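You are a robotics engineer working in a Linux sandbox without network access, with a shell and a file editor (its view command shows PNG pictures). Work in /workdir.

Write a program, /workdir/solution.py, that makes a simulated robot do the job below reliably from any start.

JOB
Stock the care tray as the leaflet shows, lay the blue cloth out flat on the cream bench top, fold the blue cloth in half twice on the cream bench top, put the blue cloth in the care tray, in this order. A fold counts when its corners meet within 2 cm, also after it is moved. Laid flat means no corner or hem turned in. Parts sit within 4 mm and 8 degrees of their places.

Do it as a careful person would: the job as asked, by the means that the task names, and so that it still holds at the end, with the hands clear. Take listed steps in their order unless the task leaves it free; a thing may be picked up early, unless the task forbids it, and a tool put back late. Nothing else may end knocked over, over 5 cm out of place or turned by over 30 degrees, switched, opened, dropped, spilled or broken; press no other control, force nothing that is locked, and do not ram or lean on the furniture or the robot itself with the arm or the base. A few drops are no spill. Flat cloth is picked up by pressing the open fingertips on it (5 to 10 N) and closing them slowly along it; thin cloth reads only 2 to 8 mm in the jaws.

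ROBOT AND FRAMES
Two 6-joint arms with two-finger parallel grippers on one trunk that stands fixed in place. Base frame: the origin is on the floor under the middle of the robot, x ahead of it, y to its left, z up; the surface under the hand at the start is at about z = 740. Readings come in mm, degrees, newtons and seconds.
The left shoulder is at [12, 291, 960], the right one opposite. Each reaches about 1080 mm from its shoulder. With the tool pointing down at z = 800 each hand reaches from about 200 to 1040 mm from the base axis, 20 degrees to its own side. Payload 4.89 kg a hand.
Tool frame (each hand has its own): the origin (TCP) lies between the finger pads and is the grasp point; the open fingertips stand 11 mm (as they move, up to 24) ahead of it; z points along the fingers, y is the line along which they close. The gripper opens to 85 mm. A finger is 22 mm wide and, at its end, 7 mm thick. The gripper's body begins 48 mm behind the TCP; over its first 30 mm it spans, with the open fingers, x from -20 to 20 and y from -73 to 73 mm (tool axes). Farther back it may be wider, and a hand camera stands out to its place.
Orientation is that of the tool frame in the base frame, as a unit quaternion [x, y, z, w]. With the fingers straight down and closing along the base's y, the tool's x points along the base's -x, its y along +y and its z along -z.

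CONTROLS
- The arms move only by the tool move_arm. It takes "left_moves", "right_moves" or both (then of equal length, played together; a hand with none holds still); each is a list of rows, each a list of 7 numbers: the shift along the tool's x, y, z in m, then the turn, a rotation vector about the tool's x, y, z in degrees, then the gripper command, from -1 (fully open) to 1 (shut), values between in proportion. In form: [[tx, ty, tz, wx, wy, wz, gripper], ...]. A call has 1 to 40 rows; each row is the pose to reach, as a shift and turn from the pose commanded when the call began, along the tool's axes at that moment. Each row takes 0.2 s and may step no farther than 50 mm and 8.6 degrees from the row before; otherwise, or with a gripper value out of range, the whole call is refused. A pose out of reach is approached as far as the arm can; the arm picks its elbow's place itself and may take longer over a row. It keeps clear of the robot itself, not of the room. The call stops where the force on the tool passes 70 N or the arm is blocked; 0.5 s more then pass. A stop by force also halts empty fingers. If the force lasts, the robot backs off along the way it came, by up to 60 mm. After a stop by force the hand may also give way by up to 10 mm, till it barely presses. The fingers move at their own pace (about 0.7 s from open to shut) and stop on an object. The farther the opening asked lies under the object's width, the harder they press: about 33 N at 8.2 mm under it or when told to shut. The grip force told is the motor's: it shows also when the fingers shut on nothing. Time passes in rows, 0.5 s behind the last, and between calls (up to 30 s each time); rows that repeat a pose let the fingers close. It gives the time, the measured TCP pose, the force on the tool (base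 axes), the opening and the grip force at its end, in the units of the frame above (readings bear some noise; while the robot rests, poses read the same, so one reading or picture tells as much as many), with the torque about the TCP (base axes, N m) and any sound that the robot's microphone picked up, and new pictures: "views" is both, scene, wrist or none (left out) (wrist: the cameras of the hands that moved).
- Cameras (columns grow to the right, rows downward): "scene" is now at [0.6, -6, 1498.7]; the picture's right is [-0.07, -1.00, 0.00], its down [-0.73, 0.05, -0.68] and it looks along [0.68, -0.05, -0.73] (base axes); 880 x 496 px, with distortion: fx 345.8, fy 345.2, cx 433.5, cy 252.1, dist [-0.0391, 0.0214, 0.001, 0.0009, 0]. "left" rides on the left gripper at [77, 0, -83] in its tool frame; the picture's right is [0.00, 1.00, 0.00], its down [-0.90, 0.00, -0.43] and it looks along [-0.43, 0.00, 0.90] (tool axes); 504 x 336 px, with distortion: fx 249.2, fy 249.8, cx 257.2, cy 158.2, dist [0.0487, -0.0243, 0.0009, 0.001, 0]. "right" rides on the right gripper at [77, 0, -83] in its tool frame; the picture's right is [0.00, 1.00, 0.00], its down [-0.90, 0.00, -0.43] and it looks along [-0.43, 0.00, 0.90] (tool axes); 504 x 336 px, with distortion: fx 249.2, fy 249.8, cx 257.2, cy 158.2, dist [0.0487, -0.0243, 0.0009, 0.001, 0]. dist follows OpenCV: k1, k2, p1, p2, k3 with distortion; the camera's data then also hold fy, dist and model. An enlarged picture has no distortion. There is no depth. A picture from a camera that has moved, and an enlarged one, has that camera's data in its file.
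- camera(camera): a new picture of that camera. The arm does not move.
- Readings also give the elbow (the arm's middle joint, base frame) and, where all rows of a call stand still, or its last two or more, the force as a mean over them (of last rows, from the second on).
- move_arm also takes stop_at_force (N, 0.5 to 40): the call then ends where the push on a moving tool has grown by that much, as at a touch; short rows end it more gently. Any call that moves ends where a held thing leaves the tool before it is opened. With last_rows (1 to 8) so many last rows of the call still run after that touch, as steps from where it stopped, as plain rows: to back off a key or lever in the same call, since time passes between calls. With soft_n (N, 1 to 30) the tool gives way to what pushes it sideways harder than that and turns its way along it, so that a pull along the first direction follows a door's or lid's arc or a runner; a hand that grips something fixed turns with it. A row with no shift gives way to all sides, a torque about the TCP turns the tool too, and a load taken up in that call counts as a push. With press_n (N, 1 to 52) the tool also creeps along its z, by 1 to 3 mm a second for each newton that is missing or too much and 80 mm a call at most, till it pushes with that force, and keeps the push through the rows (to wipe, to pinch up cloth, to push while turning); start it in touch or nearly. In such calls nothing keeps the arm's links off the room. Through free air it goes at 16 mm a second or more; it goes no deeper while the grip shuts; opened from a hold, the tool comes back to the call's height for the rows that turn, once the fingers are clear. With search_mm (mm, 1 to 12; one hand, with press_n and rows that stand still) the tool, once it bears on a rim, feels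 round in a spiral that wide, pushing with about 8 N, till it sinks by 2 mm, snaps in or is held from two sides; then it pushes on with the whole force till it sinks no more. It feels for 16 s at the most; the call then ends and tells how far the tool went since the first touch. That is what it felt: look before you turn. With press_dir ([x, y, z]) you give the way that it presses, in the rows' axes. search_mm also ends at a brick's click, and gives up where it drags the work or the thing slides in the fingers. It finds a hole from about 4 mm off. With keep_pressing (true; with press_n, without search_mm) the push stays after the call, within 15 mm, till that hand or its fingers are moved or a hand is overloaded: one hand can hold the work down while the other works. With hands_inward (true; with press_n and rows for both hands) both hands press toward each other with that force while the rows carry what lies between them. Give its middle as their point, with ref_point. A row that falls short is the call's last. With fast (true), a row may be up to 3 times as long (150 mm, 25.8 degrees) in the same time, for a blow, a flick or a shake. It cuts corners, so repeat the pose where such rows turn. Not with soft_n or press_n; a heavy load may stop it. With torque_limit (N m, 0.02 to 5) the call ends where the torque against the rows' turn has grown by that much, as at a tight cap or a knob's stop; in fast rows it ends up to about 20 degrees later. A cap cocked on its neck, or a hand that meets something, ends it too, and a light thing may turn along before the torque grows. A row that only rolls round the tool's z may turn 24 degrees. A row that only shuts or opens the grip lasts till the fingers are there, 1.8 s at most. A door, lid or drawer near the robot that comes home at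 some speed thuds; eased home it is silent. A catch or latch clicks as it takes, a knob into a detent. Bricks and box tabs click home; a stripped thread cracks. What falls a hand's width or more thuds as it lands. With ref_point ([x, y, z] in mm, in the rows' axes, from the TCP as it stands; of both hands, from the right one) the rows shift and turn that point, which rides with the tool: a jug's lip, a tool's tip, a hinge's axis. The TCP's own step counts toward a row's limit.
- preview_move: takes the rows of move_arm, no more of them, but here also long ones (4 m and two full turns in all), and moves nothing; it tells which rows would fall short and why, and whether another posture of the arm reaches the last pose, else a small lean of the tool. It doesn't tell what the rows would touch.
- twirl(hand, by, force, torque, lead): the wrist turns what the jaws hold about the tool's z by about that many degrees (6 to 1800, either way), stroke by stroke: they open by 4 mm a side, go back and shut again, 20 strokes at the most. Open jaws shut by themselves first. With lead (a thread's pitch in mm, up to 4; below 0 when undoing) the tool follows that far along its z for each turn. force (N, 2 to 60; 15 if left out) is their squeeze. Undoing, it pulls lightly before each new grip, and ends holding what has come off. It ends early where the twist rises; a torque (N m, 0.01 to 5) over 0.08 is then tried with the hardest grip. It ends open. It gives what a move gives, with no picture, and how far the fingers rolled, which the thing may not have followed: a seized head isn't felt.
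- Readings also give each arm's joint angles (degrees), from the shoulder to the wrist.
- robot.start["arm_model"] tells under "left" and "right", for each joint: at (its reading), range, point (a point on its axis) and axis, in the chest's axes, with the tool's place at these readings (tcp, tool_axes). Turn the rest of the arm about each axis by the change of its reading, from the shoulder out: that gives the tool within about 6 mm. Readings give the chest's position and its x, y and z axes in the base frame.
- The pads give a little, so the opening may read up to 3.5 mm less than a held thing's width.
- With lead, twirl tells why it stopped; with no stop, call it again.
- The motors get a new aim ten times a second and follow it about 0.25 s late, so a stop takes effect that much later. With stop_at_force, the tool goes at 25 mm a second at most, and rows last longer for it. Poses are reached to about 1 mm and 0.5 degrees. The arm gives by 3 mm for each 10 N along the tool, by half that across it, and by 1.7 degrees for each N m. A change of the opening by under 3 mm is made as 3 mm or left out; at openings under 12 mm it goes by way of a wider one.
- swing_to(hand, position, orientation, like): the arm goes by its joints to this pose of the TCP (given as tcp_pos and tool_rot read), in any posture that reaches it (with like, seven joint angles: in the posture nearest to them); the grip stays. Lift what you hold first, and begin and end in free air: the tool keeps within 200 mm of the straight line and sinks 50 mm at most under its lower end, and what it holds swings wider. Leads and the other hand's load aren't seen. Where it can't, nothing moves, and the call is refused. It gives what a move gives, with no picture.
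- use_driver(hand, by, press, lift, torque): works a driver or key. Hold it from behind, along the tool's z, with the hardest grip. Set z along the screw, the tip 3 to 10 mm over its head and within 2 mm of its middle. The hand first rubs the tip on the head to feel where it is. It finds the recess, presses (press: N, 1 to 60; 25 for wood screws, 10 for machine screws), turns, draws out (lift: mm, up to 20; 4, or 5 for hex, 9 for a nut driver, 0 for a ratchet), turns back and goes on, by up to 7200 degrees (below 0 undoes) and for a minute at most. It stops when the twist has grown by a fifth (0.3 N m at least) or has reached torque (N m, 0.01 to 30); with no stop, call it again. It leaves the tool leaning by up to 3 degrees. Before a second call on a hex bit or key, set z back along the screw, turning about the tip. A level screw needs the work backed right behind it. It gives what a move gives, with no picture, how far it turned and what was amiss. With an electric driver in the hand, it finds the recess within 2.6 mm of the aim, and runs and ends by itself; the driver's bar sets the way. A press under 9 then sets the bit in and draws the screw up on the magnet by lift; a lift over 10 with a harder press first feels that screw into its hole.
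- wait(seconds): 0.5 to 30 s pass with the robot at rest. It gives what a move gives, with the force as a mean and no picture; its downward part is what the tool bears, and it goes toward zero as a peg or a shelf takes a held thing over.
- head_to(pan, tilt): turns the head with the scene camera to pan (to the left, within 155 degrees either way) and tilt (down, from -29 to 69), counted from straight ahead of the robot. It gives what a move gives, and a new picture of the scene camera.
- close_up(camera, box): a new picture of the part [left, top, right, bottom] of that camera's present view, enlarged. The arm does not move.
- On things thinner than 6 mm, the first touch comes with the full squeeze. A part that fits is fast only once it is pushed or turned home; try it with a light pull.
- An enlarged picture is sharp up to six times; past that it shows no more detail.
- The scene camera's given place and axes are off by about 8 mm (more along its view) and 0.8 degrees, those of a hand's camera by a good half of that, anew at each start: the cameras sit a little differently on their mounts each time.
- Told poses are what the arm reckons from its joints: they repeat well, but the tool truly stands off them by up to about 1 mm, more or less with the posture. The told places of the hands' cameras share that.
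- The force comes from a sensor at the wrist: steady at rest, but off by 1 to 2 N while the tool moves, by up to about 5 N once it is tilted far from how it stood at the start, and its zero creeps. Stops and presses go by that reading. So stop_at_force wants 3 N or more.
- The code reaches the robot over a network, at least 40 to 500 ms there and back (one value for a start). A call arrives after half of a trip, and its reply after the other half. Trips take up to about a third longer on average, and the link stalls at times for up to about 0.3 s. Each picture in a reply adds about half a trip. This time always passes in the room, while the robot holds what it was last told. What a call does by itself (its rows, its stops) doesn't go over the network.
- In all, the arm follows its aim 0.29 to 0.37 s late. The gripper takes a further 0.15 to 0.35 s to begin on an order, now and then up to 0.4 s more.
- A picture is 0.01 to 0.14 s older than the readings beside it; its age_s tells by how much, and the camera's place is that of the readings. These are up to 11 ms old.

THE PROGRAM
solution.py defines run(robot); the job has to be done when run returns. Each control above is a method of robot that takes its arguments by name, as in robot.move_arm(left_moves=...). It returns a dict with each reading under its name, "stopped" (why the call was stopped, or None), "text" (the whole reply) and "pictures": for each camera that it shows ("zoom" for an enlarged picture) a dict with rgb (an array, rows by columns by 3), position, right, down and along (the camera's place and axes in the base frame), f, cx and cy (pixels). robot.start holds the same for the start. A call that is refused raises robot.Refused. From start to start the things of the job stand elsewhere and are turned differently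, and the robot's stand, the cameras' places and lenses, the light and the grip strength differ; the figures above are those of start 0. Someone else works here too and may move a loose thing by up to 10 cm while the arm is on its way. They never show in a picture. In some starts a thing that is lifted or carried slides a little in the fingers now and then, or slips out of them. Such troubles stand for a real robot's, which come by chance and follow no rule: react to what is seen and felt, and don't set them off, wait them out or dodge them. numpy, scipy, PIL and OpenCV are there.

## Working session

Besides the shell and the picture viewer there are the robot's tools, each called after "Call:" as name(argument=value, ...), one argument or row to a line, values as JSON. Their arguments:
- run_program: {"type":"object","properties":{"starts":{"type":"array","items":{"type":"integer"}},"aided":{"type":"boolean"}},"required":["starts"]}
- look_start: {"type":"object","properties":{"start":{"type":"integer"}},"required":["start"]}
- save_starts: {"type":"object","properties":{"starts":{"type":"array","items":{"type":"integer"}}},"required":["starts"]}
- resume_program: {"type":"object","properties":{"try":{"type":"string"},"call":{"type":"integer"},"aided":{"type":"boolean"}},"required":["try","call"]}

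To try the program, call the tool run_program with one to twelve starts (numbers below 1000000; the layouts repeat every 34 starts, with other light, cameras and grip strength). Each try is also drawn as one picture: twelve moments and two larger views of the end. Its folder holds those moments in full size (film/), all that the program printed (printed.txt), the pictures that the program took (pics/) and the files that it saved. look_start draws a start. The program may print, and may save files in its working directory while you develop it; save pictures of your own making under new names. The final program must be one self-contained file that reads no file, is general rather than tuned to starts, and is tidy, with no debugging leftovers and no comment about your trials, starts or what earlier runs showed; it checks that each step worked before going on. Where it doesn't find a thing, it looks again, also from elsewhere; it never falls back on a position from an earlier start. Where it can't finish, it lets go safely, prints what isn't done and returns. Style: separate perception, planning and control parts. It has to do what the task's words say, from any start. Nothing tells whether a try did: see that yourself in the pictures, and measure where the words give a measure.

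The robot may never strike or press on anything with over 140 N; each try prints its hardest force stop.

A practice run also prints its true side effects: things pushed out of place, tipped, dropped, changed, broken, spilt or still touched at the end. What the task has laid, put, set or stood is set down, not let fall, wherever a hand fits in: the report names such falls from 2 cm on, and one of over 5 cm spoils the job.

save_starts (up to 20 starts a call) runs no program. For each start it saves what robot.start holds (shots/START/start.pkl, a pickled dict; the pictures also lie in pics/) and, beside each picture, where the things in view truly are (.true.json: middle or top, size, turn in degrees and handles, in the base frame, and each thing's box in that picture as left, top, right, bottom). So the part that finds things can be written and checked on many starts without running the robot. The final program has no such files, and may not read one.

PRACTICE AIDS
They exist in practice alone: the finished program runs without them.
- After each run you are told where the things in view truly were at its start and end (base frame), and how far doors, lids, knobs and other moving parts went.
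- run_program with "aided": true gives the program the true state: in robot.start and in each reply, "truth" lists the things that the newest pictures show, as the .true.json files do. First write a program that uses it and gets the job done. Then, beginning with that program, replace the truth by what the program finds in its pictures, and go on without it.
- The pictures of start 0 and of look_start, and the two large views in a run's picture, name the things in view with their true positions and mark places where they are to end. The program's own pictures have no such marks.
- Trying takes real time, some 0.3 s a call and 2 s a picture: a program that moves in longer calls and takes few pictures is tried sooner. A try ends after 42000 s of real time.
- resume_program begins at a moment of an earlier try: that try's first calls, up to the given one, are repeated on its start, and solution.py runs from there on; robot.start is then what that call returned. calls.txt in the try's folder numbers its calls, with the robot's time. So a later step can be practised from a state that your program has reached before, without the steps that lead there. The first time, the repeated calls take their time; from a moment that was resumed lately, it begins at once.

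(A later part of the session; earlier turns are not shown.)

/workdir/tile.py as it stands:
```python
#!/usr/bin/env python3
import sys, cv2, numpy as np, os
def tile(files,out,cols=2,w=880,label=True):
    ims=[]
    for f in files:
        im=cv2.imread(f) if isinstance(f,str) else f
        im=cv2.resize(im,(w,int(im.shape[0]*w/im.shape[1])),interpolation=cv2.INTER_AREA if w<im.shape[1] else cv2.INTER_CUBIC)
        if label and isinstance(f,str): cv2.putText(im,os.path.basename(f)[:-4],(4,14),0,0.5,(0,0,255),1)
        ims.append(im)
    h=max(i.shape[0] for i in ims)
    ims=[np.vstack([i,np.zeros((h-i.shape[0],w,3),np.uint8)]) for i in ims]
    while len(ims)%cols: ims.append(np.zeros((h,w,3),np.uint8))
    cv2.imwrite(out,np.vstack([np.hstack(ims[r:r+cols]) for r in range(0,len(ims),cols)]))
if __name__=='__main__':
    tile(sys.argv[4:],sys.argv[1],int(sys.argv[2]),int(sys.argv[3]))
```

View /workdir/v/a.png

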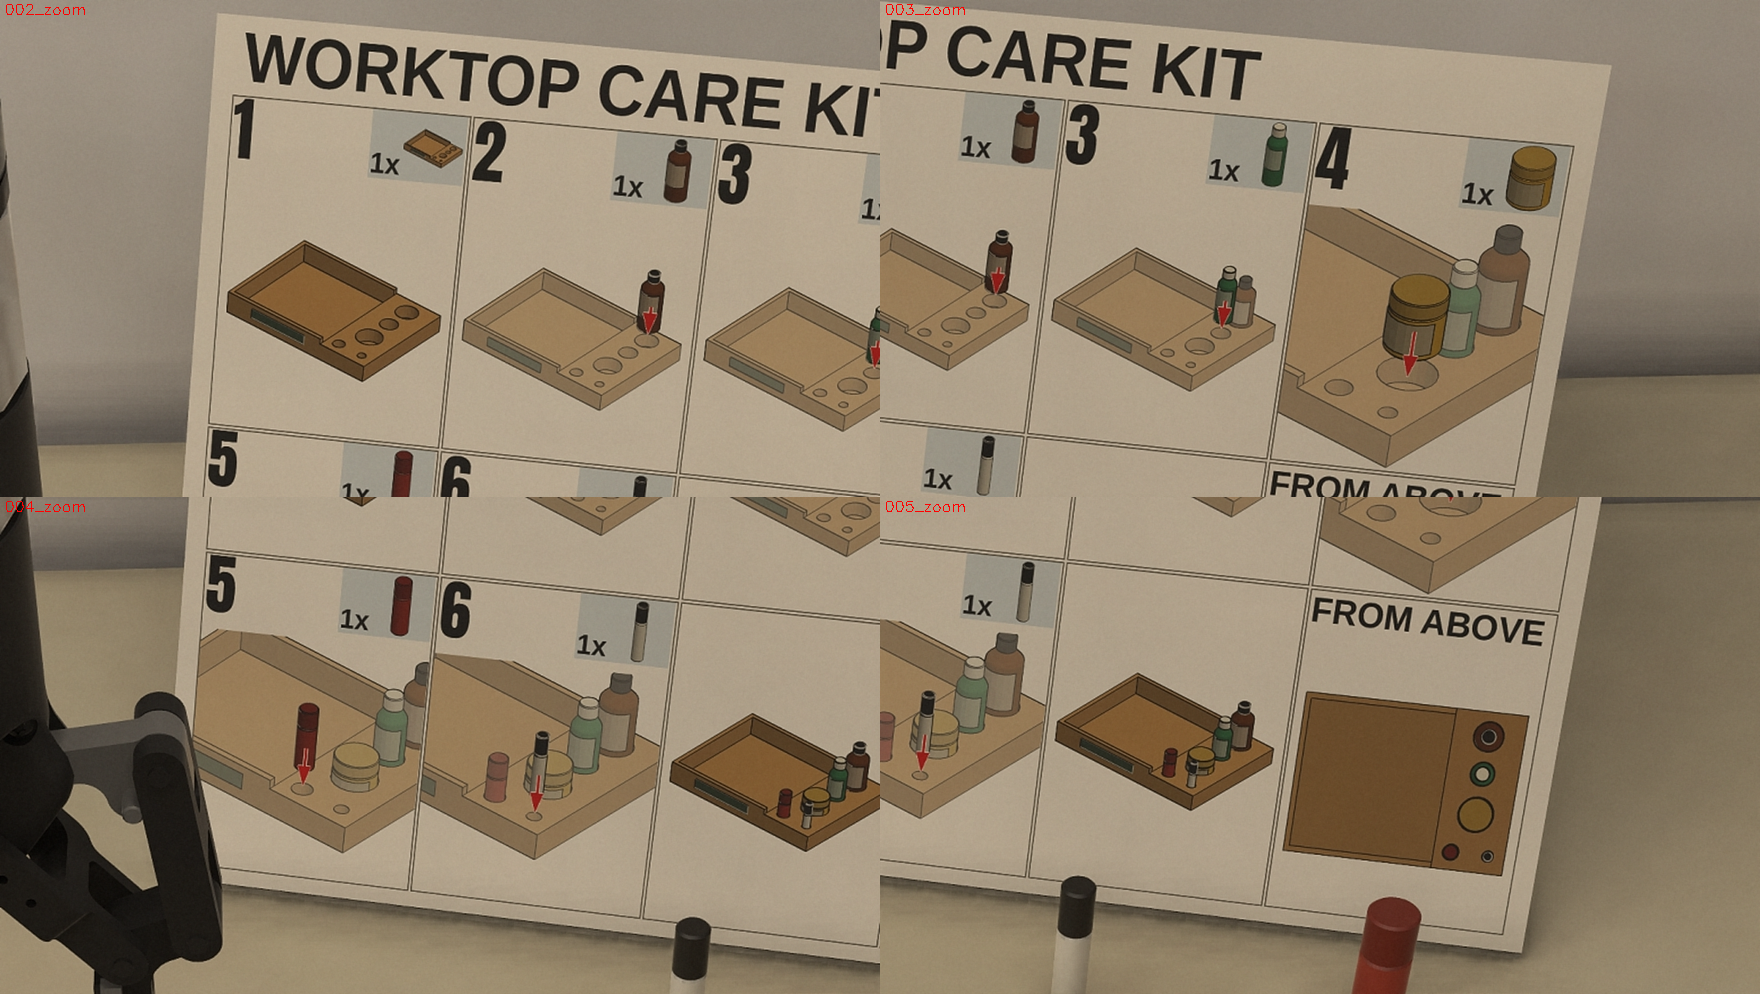

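View /workdir/v/b.png

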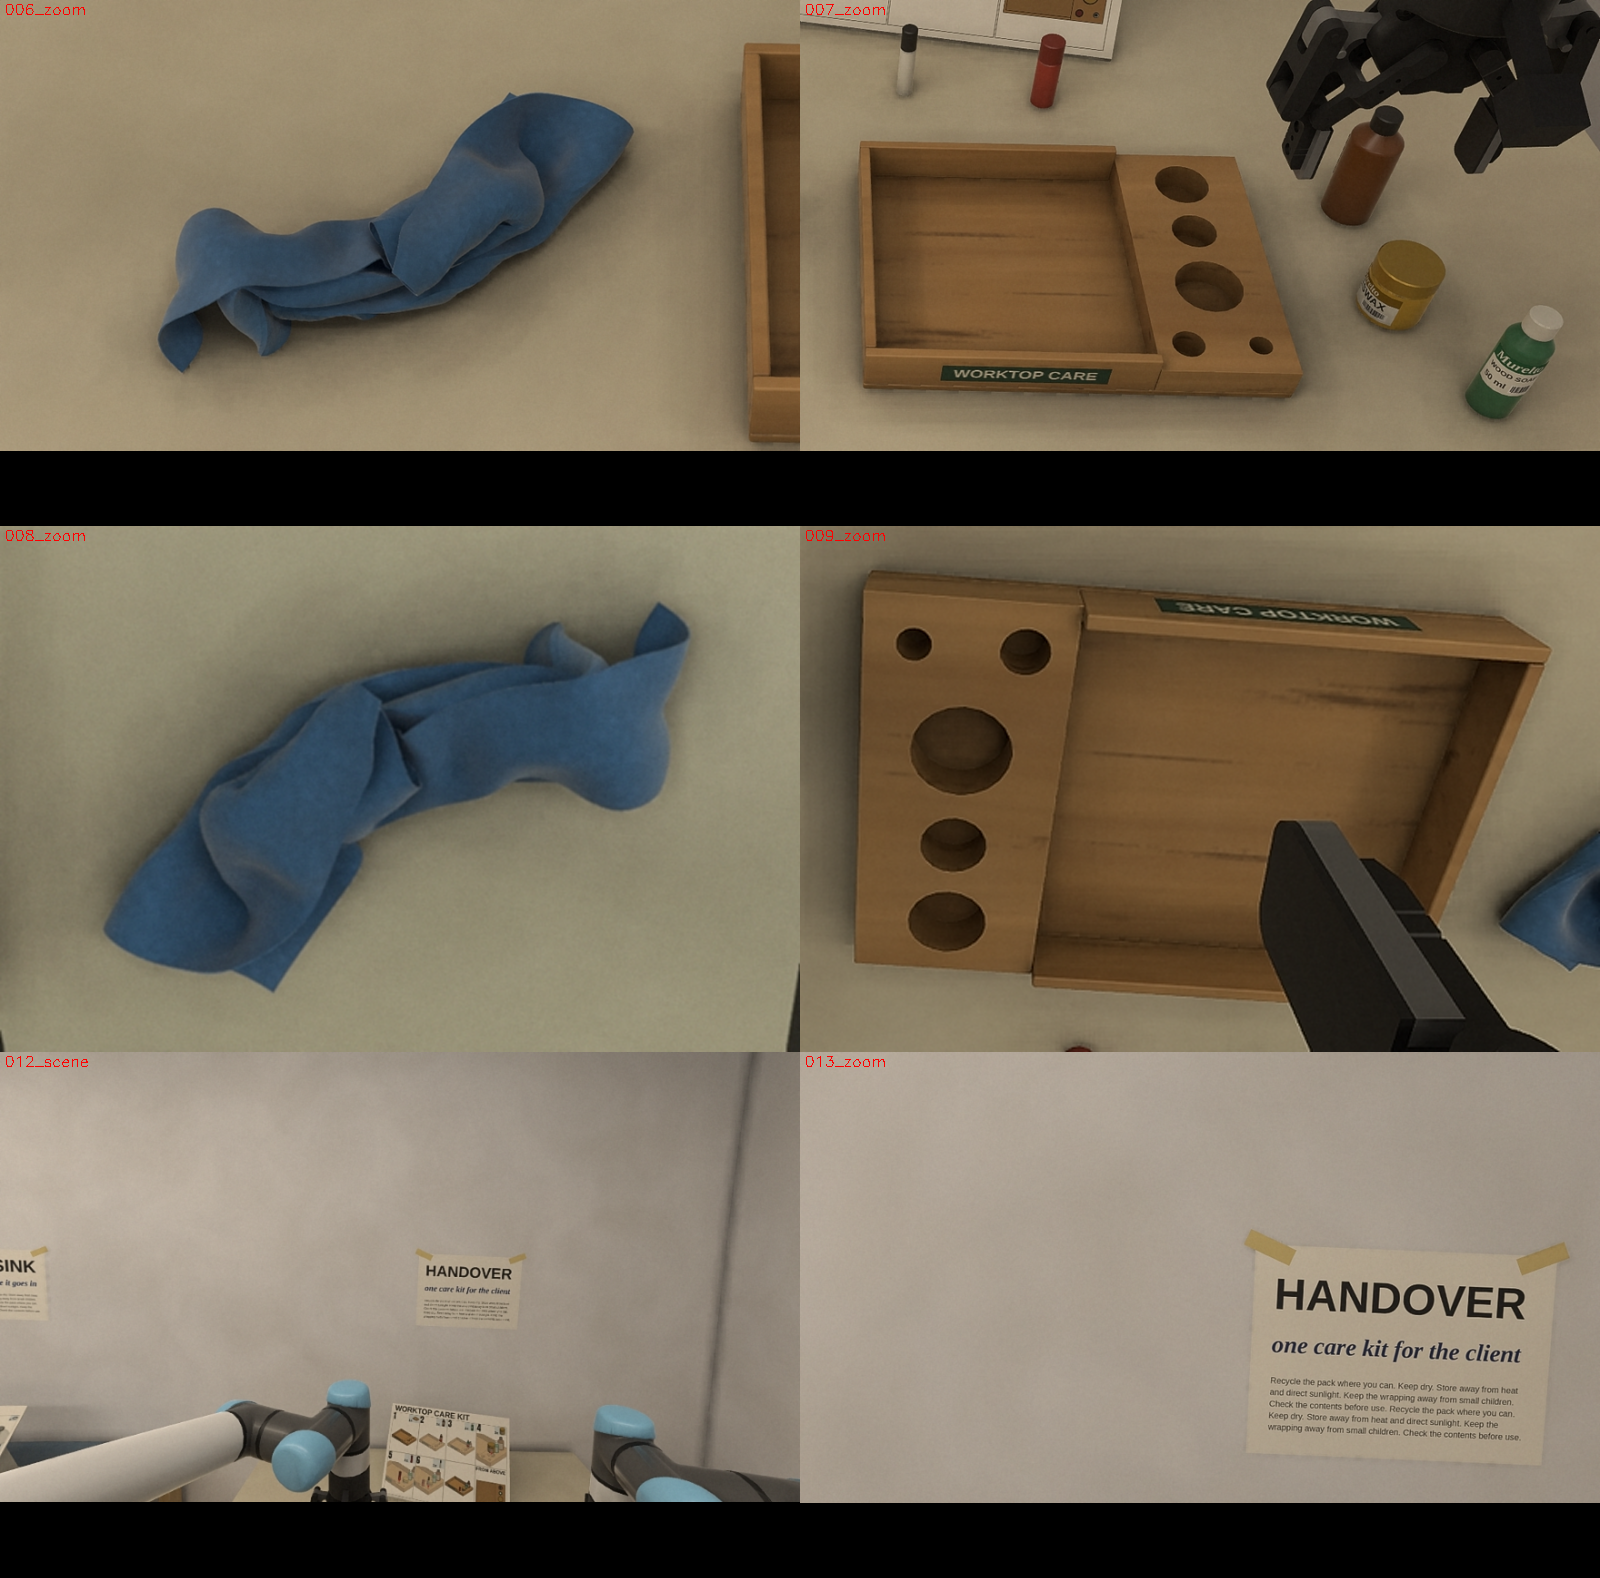

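```bash
mkdir -p /workdir/src /workdir/exp; cd /workdir; cat > exp/base.py <<'E'
import numpy as np, cv2, pickle, time, math
from scipy.spatial.transform import Rotation as Rot, Slerp
def unit(v):
    v=np.asarray(v,float); return v/np.linalg.norm(v)
def frame(z,y):
    z=unit(z); y=np.asarray(y,float); y=unit(y-z*(y@z)); return np.column_stack([np.cross(y,z),y,z])
def down(yaw):
    a=math.radians(yaw); return frame([0,0,-1],[-math.sin(a),math.cos(a),0])
def proj(pic,P):
    d=np.atleast_2d(np.asarray(P,float))-pic['position']
    z=d@pic['along']; x=d@pic['right']/z; y=d@pic['down']/z
    if 'dist' in pic:
        k1,k2,p1,p2,k3=pic['dist']; r=x*x+y*y; s=1+k1*r+k2*r*r
        x,y=x*s+2*p1*x*y+p2*(r+2*x*x), y*s+p1*(r+2*y*y)+2*p2*x*y
    return np.column_stack([pic['f']*x+pic['cx'],pic.get('fy',pic['f'])*y+pic['cy']])
class Bot:
    def __init__(s,robot):
        s.r=robot; s.st=dict(robot.start); s.t0=time.time()
        s.g={h:(-1.0 if s.st[h+'_opening']>80 else (1.0 if s.st[h+'_grip_force']>5 else 1-2*s.st[h+'_opening']/85)) for h in('left','right')}
        s.pics={}
    def up(s,r):
        s.st.update({k:v for k,v in r.items() if k!='pictures'}); s.pics.update(r.get('pictures') or {})
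        if r.get('stopped'): print('  STOP',r['stopped'])
        return r
    def p(s,h): return np.array(s.st[h+'_tcp_pos'],float)
    def R(s,h): return Rot.from_quat(s.st[h+'_tool_rot']).as_matrix()
    def rows(s,h,poses):
        p0,R0=s.p(h),s.R(h)
        return [[*map(float,R0.T@(p-p0)/1000),*map(float,np.degrees(Rot.from_matrix(R0.T@R).as_rotvec())),float(g)] for p,R,g in poses]
    def play(s,tr,**kw):
        n=len(next(iter(tr.values())))
        for i in range(0,n,40):
            r=s.up(s.r.move_arm(**{h+'_moves':s.rows(h,t[i:i+40]) for h,t in tr.items()},**kw))
            for h,t in tr.items(): s.g[h]=t[i:i+40][-1][2]
            if r.get('stopped'): break
        return r
    def go(s,step=40,turn=7.5,hold=0,**kw):
        goals={h:kw.pop(h) for h in('left','right') if h in kw}
        n=1; G={}
        for h,g in goals.items():
            p,R,gr=(list(g)+[None,None])[:3]
            p=s.p(h) if p is None else np.asarray(p,float); R=s.R(h) if R is None else R; gr=s.g[h] if gr is None else gr
            rv=Rot.from_matrix(s.R(h).T@R).as_rotvec(); G[h]=(p,rv,gr)
            n=max(n,math.ceil(np.linalg.norm(p-s.p(h))/step),math.ceil(np.degrees(np.linalg.norm(rv))/turn))
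        tr={}
        for h,(p,rv,gr) in G.items():
            tr[h]=[(s.p(h)+(p-s.p(h))*t,s.R(h)@Rot.from_rotvec(rv*t).as_matrix(),gr) for t in list(np.arange(1,n+1)/n)+[1]*hold]
        r=s.play(tr,**kw)
        for h,(p,rv,gr) in G.items():
            e=np.linalg.norm(s.p(h)-p)
            if e>3 and not kw: print('  short',h,e.round(1),r['text'][:200])
        return r
    def close(s,h,g1=1.0,n=8,hold=2,**kw):
        g0=s.g[h]
        return s.play({h:[(s.p(h),s.R(h),g0+(g1-g0)*t) for t in list(np.arange(1,n+1)/n)+[1]*hold]},**kw)
    def cam(s,c):
        return s.up(s.r.camera(camera=c))['pictures'][c]
    def zoom(s,c,P,half):
        pic=s.cam(c); u,v=proj(pic,P)[0]; d=(np.asarray(P)-pic['position'])@pic['along']; k=half*pic['f']/d
        H,W=pic['rgb'].shape[:2]
        return s.up(s.r.close_up(camera=c,box=[int(max(0,u-k)),int(max(0,v-k)),int(min(W,u+k)),int(min(H,v+k))]))['pictures']['zoom']
    def cloth(s):
        for t in s.st.get('truth') or []:
            if t['name']=='blue cloth': return t
    def say(s,m=''):
        c=s.cloth()
        print(m,'t=%.1f real=%.0f'%(s.st['clock'],time.time()-s.t0),*['%s %s F%s op %.1f gf %.0f'%(h[0],s.st[h+'_tcp_pos'],s.st[h+'_ft_force'],s.st[h+'_opening'],s.st[h+'_grip_force']) for h in('left','right')],'\n    ',c and (c['own_corners'],c['lies_open'],c['top_z']))
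def gcmd(mm): return 1-2*mm/85
E
cat > exp/e1.py <<'E'
def run(robot):
    b=Bot(robot); b.say()
    c=np.array(b.cloth()['own_corners'][0])
    p=c+[12,-6,0]
    b.go(left=([p[0],p[1],820],down(0),gcmd(50)),right=([450,-400,1050],)); b.say('above')
    b.zoom('left',c,80)
    b.go(left=([p[0],p[1],775],),step=20); b.say('low')
    r=b.go(left=([p[0],p[1],745],),step=5,stop_at_force=4); b.say('touch'); print(r['text'][:400])
    b.zoom('left',c,80)
    r=b.close('left',press_n=6); b.say('closed'); print(r['text'][:400])
    b.zoom('scene',c,150)
    b.go(left=([p[0],p[1],950],),step=25); b.say('lift')
    b.zoom('scene',[p[0],p[1],850],200)
    b.go(left=([600,150,1220],),step=25,hold=5); b.say('lift')
    b.zoom('scene',[600,150,1000],260)
    b.cam('left')
    b.say()
E
cat exp/base.py exp/e1.py > solution.py
```

```text
(no output)
```

Call:
run_program(
  starts=[0],
  aided=true,
)

```text
start 0: the program ran to its end; ended at 19 s after 17 calls; force stops 0; side effects: care cloth is still touched; picture: runs/004_start0/film.png
truly, at the start (base frame, mm): care tray middle [657.0, -250.0, 760.0], turned -94.0 degrees; worktop oil bottle middle [721.0, -503.0, 793.0], turned 64.0 degrees; wood soap bottle middle [525.0, -538.0, 789.0], turned -122.0 degrees; beeswax jar middle [616.0, -499.0, 766.0], turned 174.0 degrees; touch-up stick middle [866.0, -277.0, 775.0], turned 145.0 degrees; touch-up pen middle [886.0, -156.0, 776.0], turned -83.0 degrees; blue cloth middle [673.0, 76.0, 758.0], its own corners [[610.0, 171.0, 741.0], [649.0, 75.0, 741.0], [789.0, 17.0, 741.0], [631.0, 72.0, 782.0]], 20% lying open; cream bench top top [880.0, -100.0, 740.0], turned -90.0 degrees; care tray top [661.0, -204.0, 746.0], turned -94.0 degrees
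truly, at the end (base frame, mm): care tray middle [657.0, -250.0, 760.0], turned -94.0 degrees; worktop oil bottle middle [721.0, -503.0, 793.0], turned 64.0 degrees; wood soap bottle middle [525.0, -538.0, 789.0], turned -122.0 degrees; beeswax jar middle [616.0, -499.0, 766.0], turned 174.0 degrees; touch-up stick middle [866.0, -277.0, 775.0], turned 145.0 degrees; touch-up pen middle [886.0, -156.0, 776.0], turned -83.0 degrees; blue cloth middle [611.0, 145.0, 1075.0], its own corners [[583.0, 149.0, 1205.0], [635.0, 169.0, 1018.0], [583.0, 118.0, 893.0], [587.0, 121.0, 995.0]], 11% lying open; cream bench top top [880.0, -100.0, 740.0], turned -90.0 degrees; care tray top [661.0, -204.0, 746.0], turned -94.0 degrees
, 741.0], [789.0, 17.0, 741.0], [631.0, 72.0, 782.0]], 0.2, 790.0)
low t=4.1 real=6 l [622.0, 164.8, 774.6] F[0.1, 0.1, 0.8] op 50.4 gf 0 r [450.0, -400.4, 1050.3] F[0.3, 0.2, 0.1] op 85.2 gf 0 
     ([[608.0, 171.0, 741.0], [649.0, 74.0, 741.0], [789.0, 17.0, 741.0], [630.0, 70.0, 779.0]], 0.2, 783.0)
  STOP stopped in row 5 (left hand): the force on the tool changed by as much as was asked; the commanded pose now lies on the row's line, as far along as the tool got
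touch t=5.8 real=12 l [622.3, 164.7, 764.0] F[-0.4, 0.8, 3.1] op 50.4 gf 0 r [450.0, -400.4, 1050.3] F[0.2, 0.2, 0.1] op 85.2 gf 0 
     ([[607.0, 171.0, 741.0], [650.0, 73.0, 744.0], [789.0, 17.0, 741.0], [631.0, 73.0, 780.0]], 0.2, 784.0)
clock: 5.8
left_tcp_pos: [622.3, 164.7, 764.0]
left_tool_rot: [0.0, 1.0, -0.002, 0.001]
left_ft_force: [-0.4, 0.8, 3.1]
left_torque: [-0.11, 0.0, -0.01]
left_opening: 50.4
left_grip_force: 0.2
left_joint angles: [11.8, 35.8, 0.0, 103.9, 139.8, 89.8, 11.8]
left_elbow: [302.1, 362.1, 1305.0]
right_tcp_pos: [450.0, -400.4, 1050.3]
right_tool_rot: [-0.002, 1.0, 0.001, 0.001]
right_ft_force: [0.2, 0.2,
closed t=10.3 real=38 l [622.8, 164.7, 766.9] F[-0.4, 0.2, 5.3] op 2.4 gf 30 r [449.9, -400.4, 1050.4] F[0.2, 0.1, 0.2] op 85.2 gf 0 
     ([[606.0, 164.0, 751.0], [647.0, 87.0, 746.0], [780.0, 16.0, 741.0], [626.0, 88.0, 780.0]], 0.18, 784.0)
clock: 10.3
left_tcp_pos: [622.8, 164.7, 766.9]
left_tool_rot: [0.001, 1.0, -0.002, -0.001]
left_ft_force: [-0.4, 0.2, 5.3]
left_mean force: [-0.09, -0.82, 6.33]
left_torque: [0.01, -0.01, -0.01]
left_opening: 2.4
left_grip_force: 30.5
left_joint angles: [11.8, 35.6, 0.0, 103.6, 139.2, 89.8, 11.6]
left_elbow: [300.9, 363.0, 1306.0]
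right_tcp_pos: [449.9, -400.4, 1050.4]
right_tool_rot: [-0.002, 1.
lift t=13.3 real=57 l [620.5, 165.2, 947.8] F[0.1, -0.3, -0.7] op 2.4 gf 30 r [450.1, -400.3, 1050.3] F[0.2, 0.0, 0.0] op 85.2 gf 0 
     ([[604.0, 165.0, 933.0], [672.0, 189.0, 752.0], [740.0, 121.0, 741.0], [606.0, 71.0, 793.0]], 0.17, 958.0)
lift t=17.9 real=82 l [599.3, 149.0, 1220.0] F[-0.2, 0.2, -0.4] op 2.4 gf 30 r [450.0, -400.4, 1050.3] F[0.4, 0.2, 0.2] op 85.2 gf 0 
     ([[583.0, 149.0, 1205.0], [635.0, 169.0, 1018.0], [582.0, 119.0, 893.0], [587.0, 121.0, 995.0]], 0.11, 1230.0)
 t=17.9 real=87 l [599.3, 149.0, 1220.0] F[-0.2, 0.2, -0.4] op 2.4 gf 30 r [450.0, -400.4, 1050.3] F[0.4, 0.2, 0.2] op 85.2 gf 0 
     ([[583.0, 149.0, 1205.0], [635.0, 169.0, 1018.0], [582.0, 118.0, 893.0], [587.0, 121.0, 995.0]], 0.12, 1230.0)
```

```bash
cd /workdir; P=runs/004_start0/pics; ls $P; ./tile.py v/a.png 3 640 $P/*_zoom.png $(ls $P/*left.png | tail -1)
```

```text
000_left.json
000_left.png
000_right.json
000_right.png
000_scene.json
000_scene.png
002_left.json
002_left.png
003_zoom.json
003_zoom.png
007_left.json
007_left.png
008_zoom.json
008_zoom.png
010_scene.json
010_scene.png
011_zoom.json
011_zoom.png
013_scene.json
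013_scene.png
014_zoom.json
014_zoom.png
016_scene.json
016_scene.png
017_zoom.json
017_zoom.png
018_left.json
018_left.png
```

View /workdir/v/a.png

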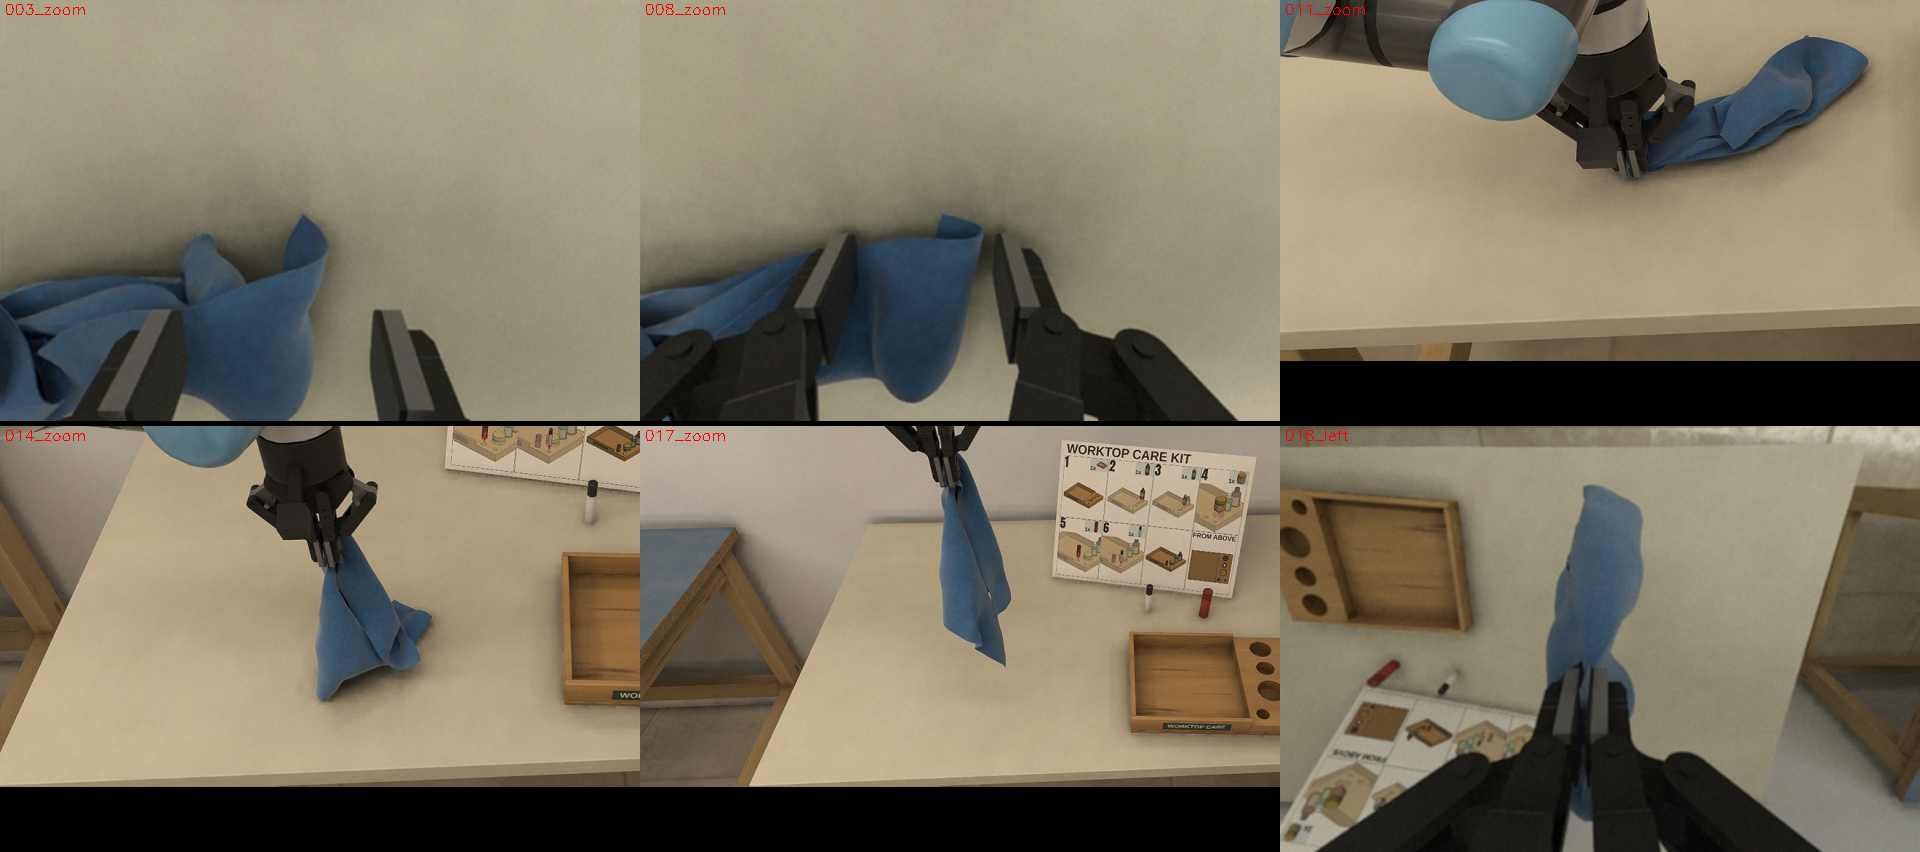

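```bash
cd /workdir; which gcc g++ cc clang; python3 -c "import numba" ; python3 -c "import matplotlib"; cat >> exp/base.py <<'E'
def tilted(yaw,tilt):
    return down(yaw)@Rot.from_euler('y',tilt,degrees=True).as_matrix()
def wrapyaw(y,lo=-100,per=180):
    return (y-lo)%per+lo
def pinch(b,h,p,yaw,w=45,z=765.5,tilt=0,n=6):
    R=tilted(yaw,tilt); tip=np.array([p[0],p[1],z-24]); q=tip-R[:,2]*24
    b.go(**{h:(q+[0,0,60],R,gcmd(w))})
    b.go(**{h:(q,R)},step=15)
    b.close(h,n=n,hold=2)
def topview(b,h,c,H=420):
    R=tilted(0,25.5)
    cam=np.array([c[0]+40,c[1],740+H]); b.go(**{h:(cam-R@[77,0,-83],R,-1)})
    return b.zoom(h,[c[0],c[1],740],190)
def path(b,h,pts,step=25,R=None,hold=0,**kw):
    P=np.vstack([b.p(h)]+[np.asarray(p,float) for p in pts]); s=np.r_[0,np.cumsum(np.linalg.norm(np.diff(P,axis=0),axis=1))]
    n=max(1,math.ceil(s[-1]/step)); t=np.arange(1,n+1)/n*s[-1]; t=np.r_[t,[s[-1]]*hold]
    Q=np.column_stack([np.interp(t,s,P[:,i]) for i in range(3)])
    return b.play({h:[(q,b.R(h),b.g[h]) for q in Q]},**kw)
E
cat > exp/e2.py <<'E'
def run(robot):
    b=Bot(robot); b.say()
    tr=[t for t in b.st['truth'] if t['name']=='care tray'][0]['centre']
    y0=tr[1]+160+230
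    b.go(right=([400,-450,1050],))
    cl=b.cloth(); C=np.array(cl['own_corners']); c=C[0]; d=unit((np.array(cl['centre'])-c)*[1,1,0])
    pinch(b,'left',c+d*20,wrapyaw(math.degrees(math.atan2(d[1],d[0]))),w=55); b.say('pinched')
    b.go(left=([b.p('left')[0],b.p('left')[1],900],),step=40)
    b.go(left=([600,y0,1130],down(0)),step=40,hold=3); b.say('hang')
    b.zoom('scene',[600,y0,950],240)
    path(b,'left',[[600,y0,1070],[880,y0,790],[900,y0,770]],step=30)
    b.close('left',gcmd(40),n=2,hold=1); b.go(left=([900,y0,850],))
    topview(b,'left',[730,y0]); b.say('laid')
    cl=b.cloth(); C=np.array(cl['own_corners']); c=C[np.argmin(C[:,0])]; d=unit((np.array(cl['centre'])-c)*[1,1,0])
    pinch(b,'left',c+d*20,wrapyaw(math.degrees(math.atan2(d[1],d[0]))),w=55); b.say('pinched')
    b.zoom('left',c,60)
    b.go(left=([700,y0-50,1150],down(0)),step=40,hold=4); b.say('hang')
    b.zoom('scene',[700,y0-50,970],240)
    b.go(left=(None,down(90)),turn=22,hold=3); b.say('hang')
    b.zoom('scene',[700,y0-50,970],240)
    b.go(left=([880,y0,1120],down(0)),step=40,turn=8,hold=3)
    path(b,'left',[[880,y0,1090],[590,y0,800],[560,y0,770]],step=30)
    b.close('left',gcmd(40),n=2,hold=1); b.go(left=([560,y0,850],))
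    topview(b,'left',[730,y0]); b.say('laid')
E
cat exp/base.py exp/e2.py > solution.py
```

```text
which: no gcc in (/usr/local/sbin:/usr/local/bin:/usr/sbin:/usr/bin:/sbin:/bin)
which: no g++ in (/usr/local/sbin:/usr/local/bin:/usr/sbin:/usr/bin:/sbin:/bin)
which: no cc in (/usr/local/sbin:/usr/local/bin:/usr/sbin:/usr/bin:/sbin:/bin)
which: no clang in (/usr/local/sbin:/usr/local/bin:/usr/sbin:/usr/bin:/sbin:/bin)
Traceback (most recent call last):
  File "<string>", line 1, in <module>
    import numba
ModuleNotFoundError: No module named 'numba'
Traceback (most recent call last):
  File "<string>", line 1, in <module>
    import matplotlib
ModuleNotFoundError: No module named 'matplotlib'
```

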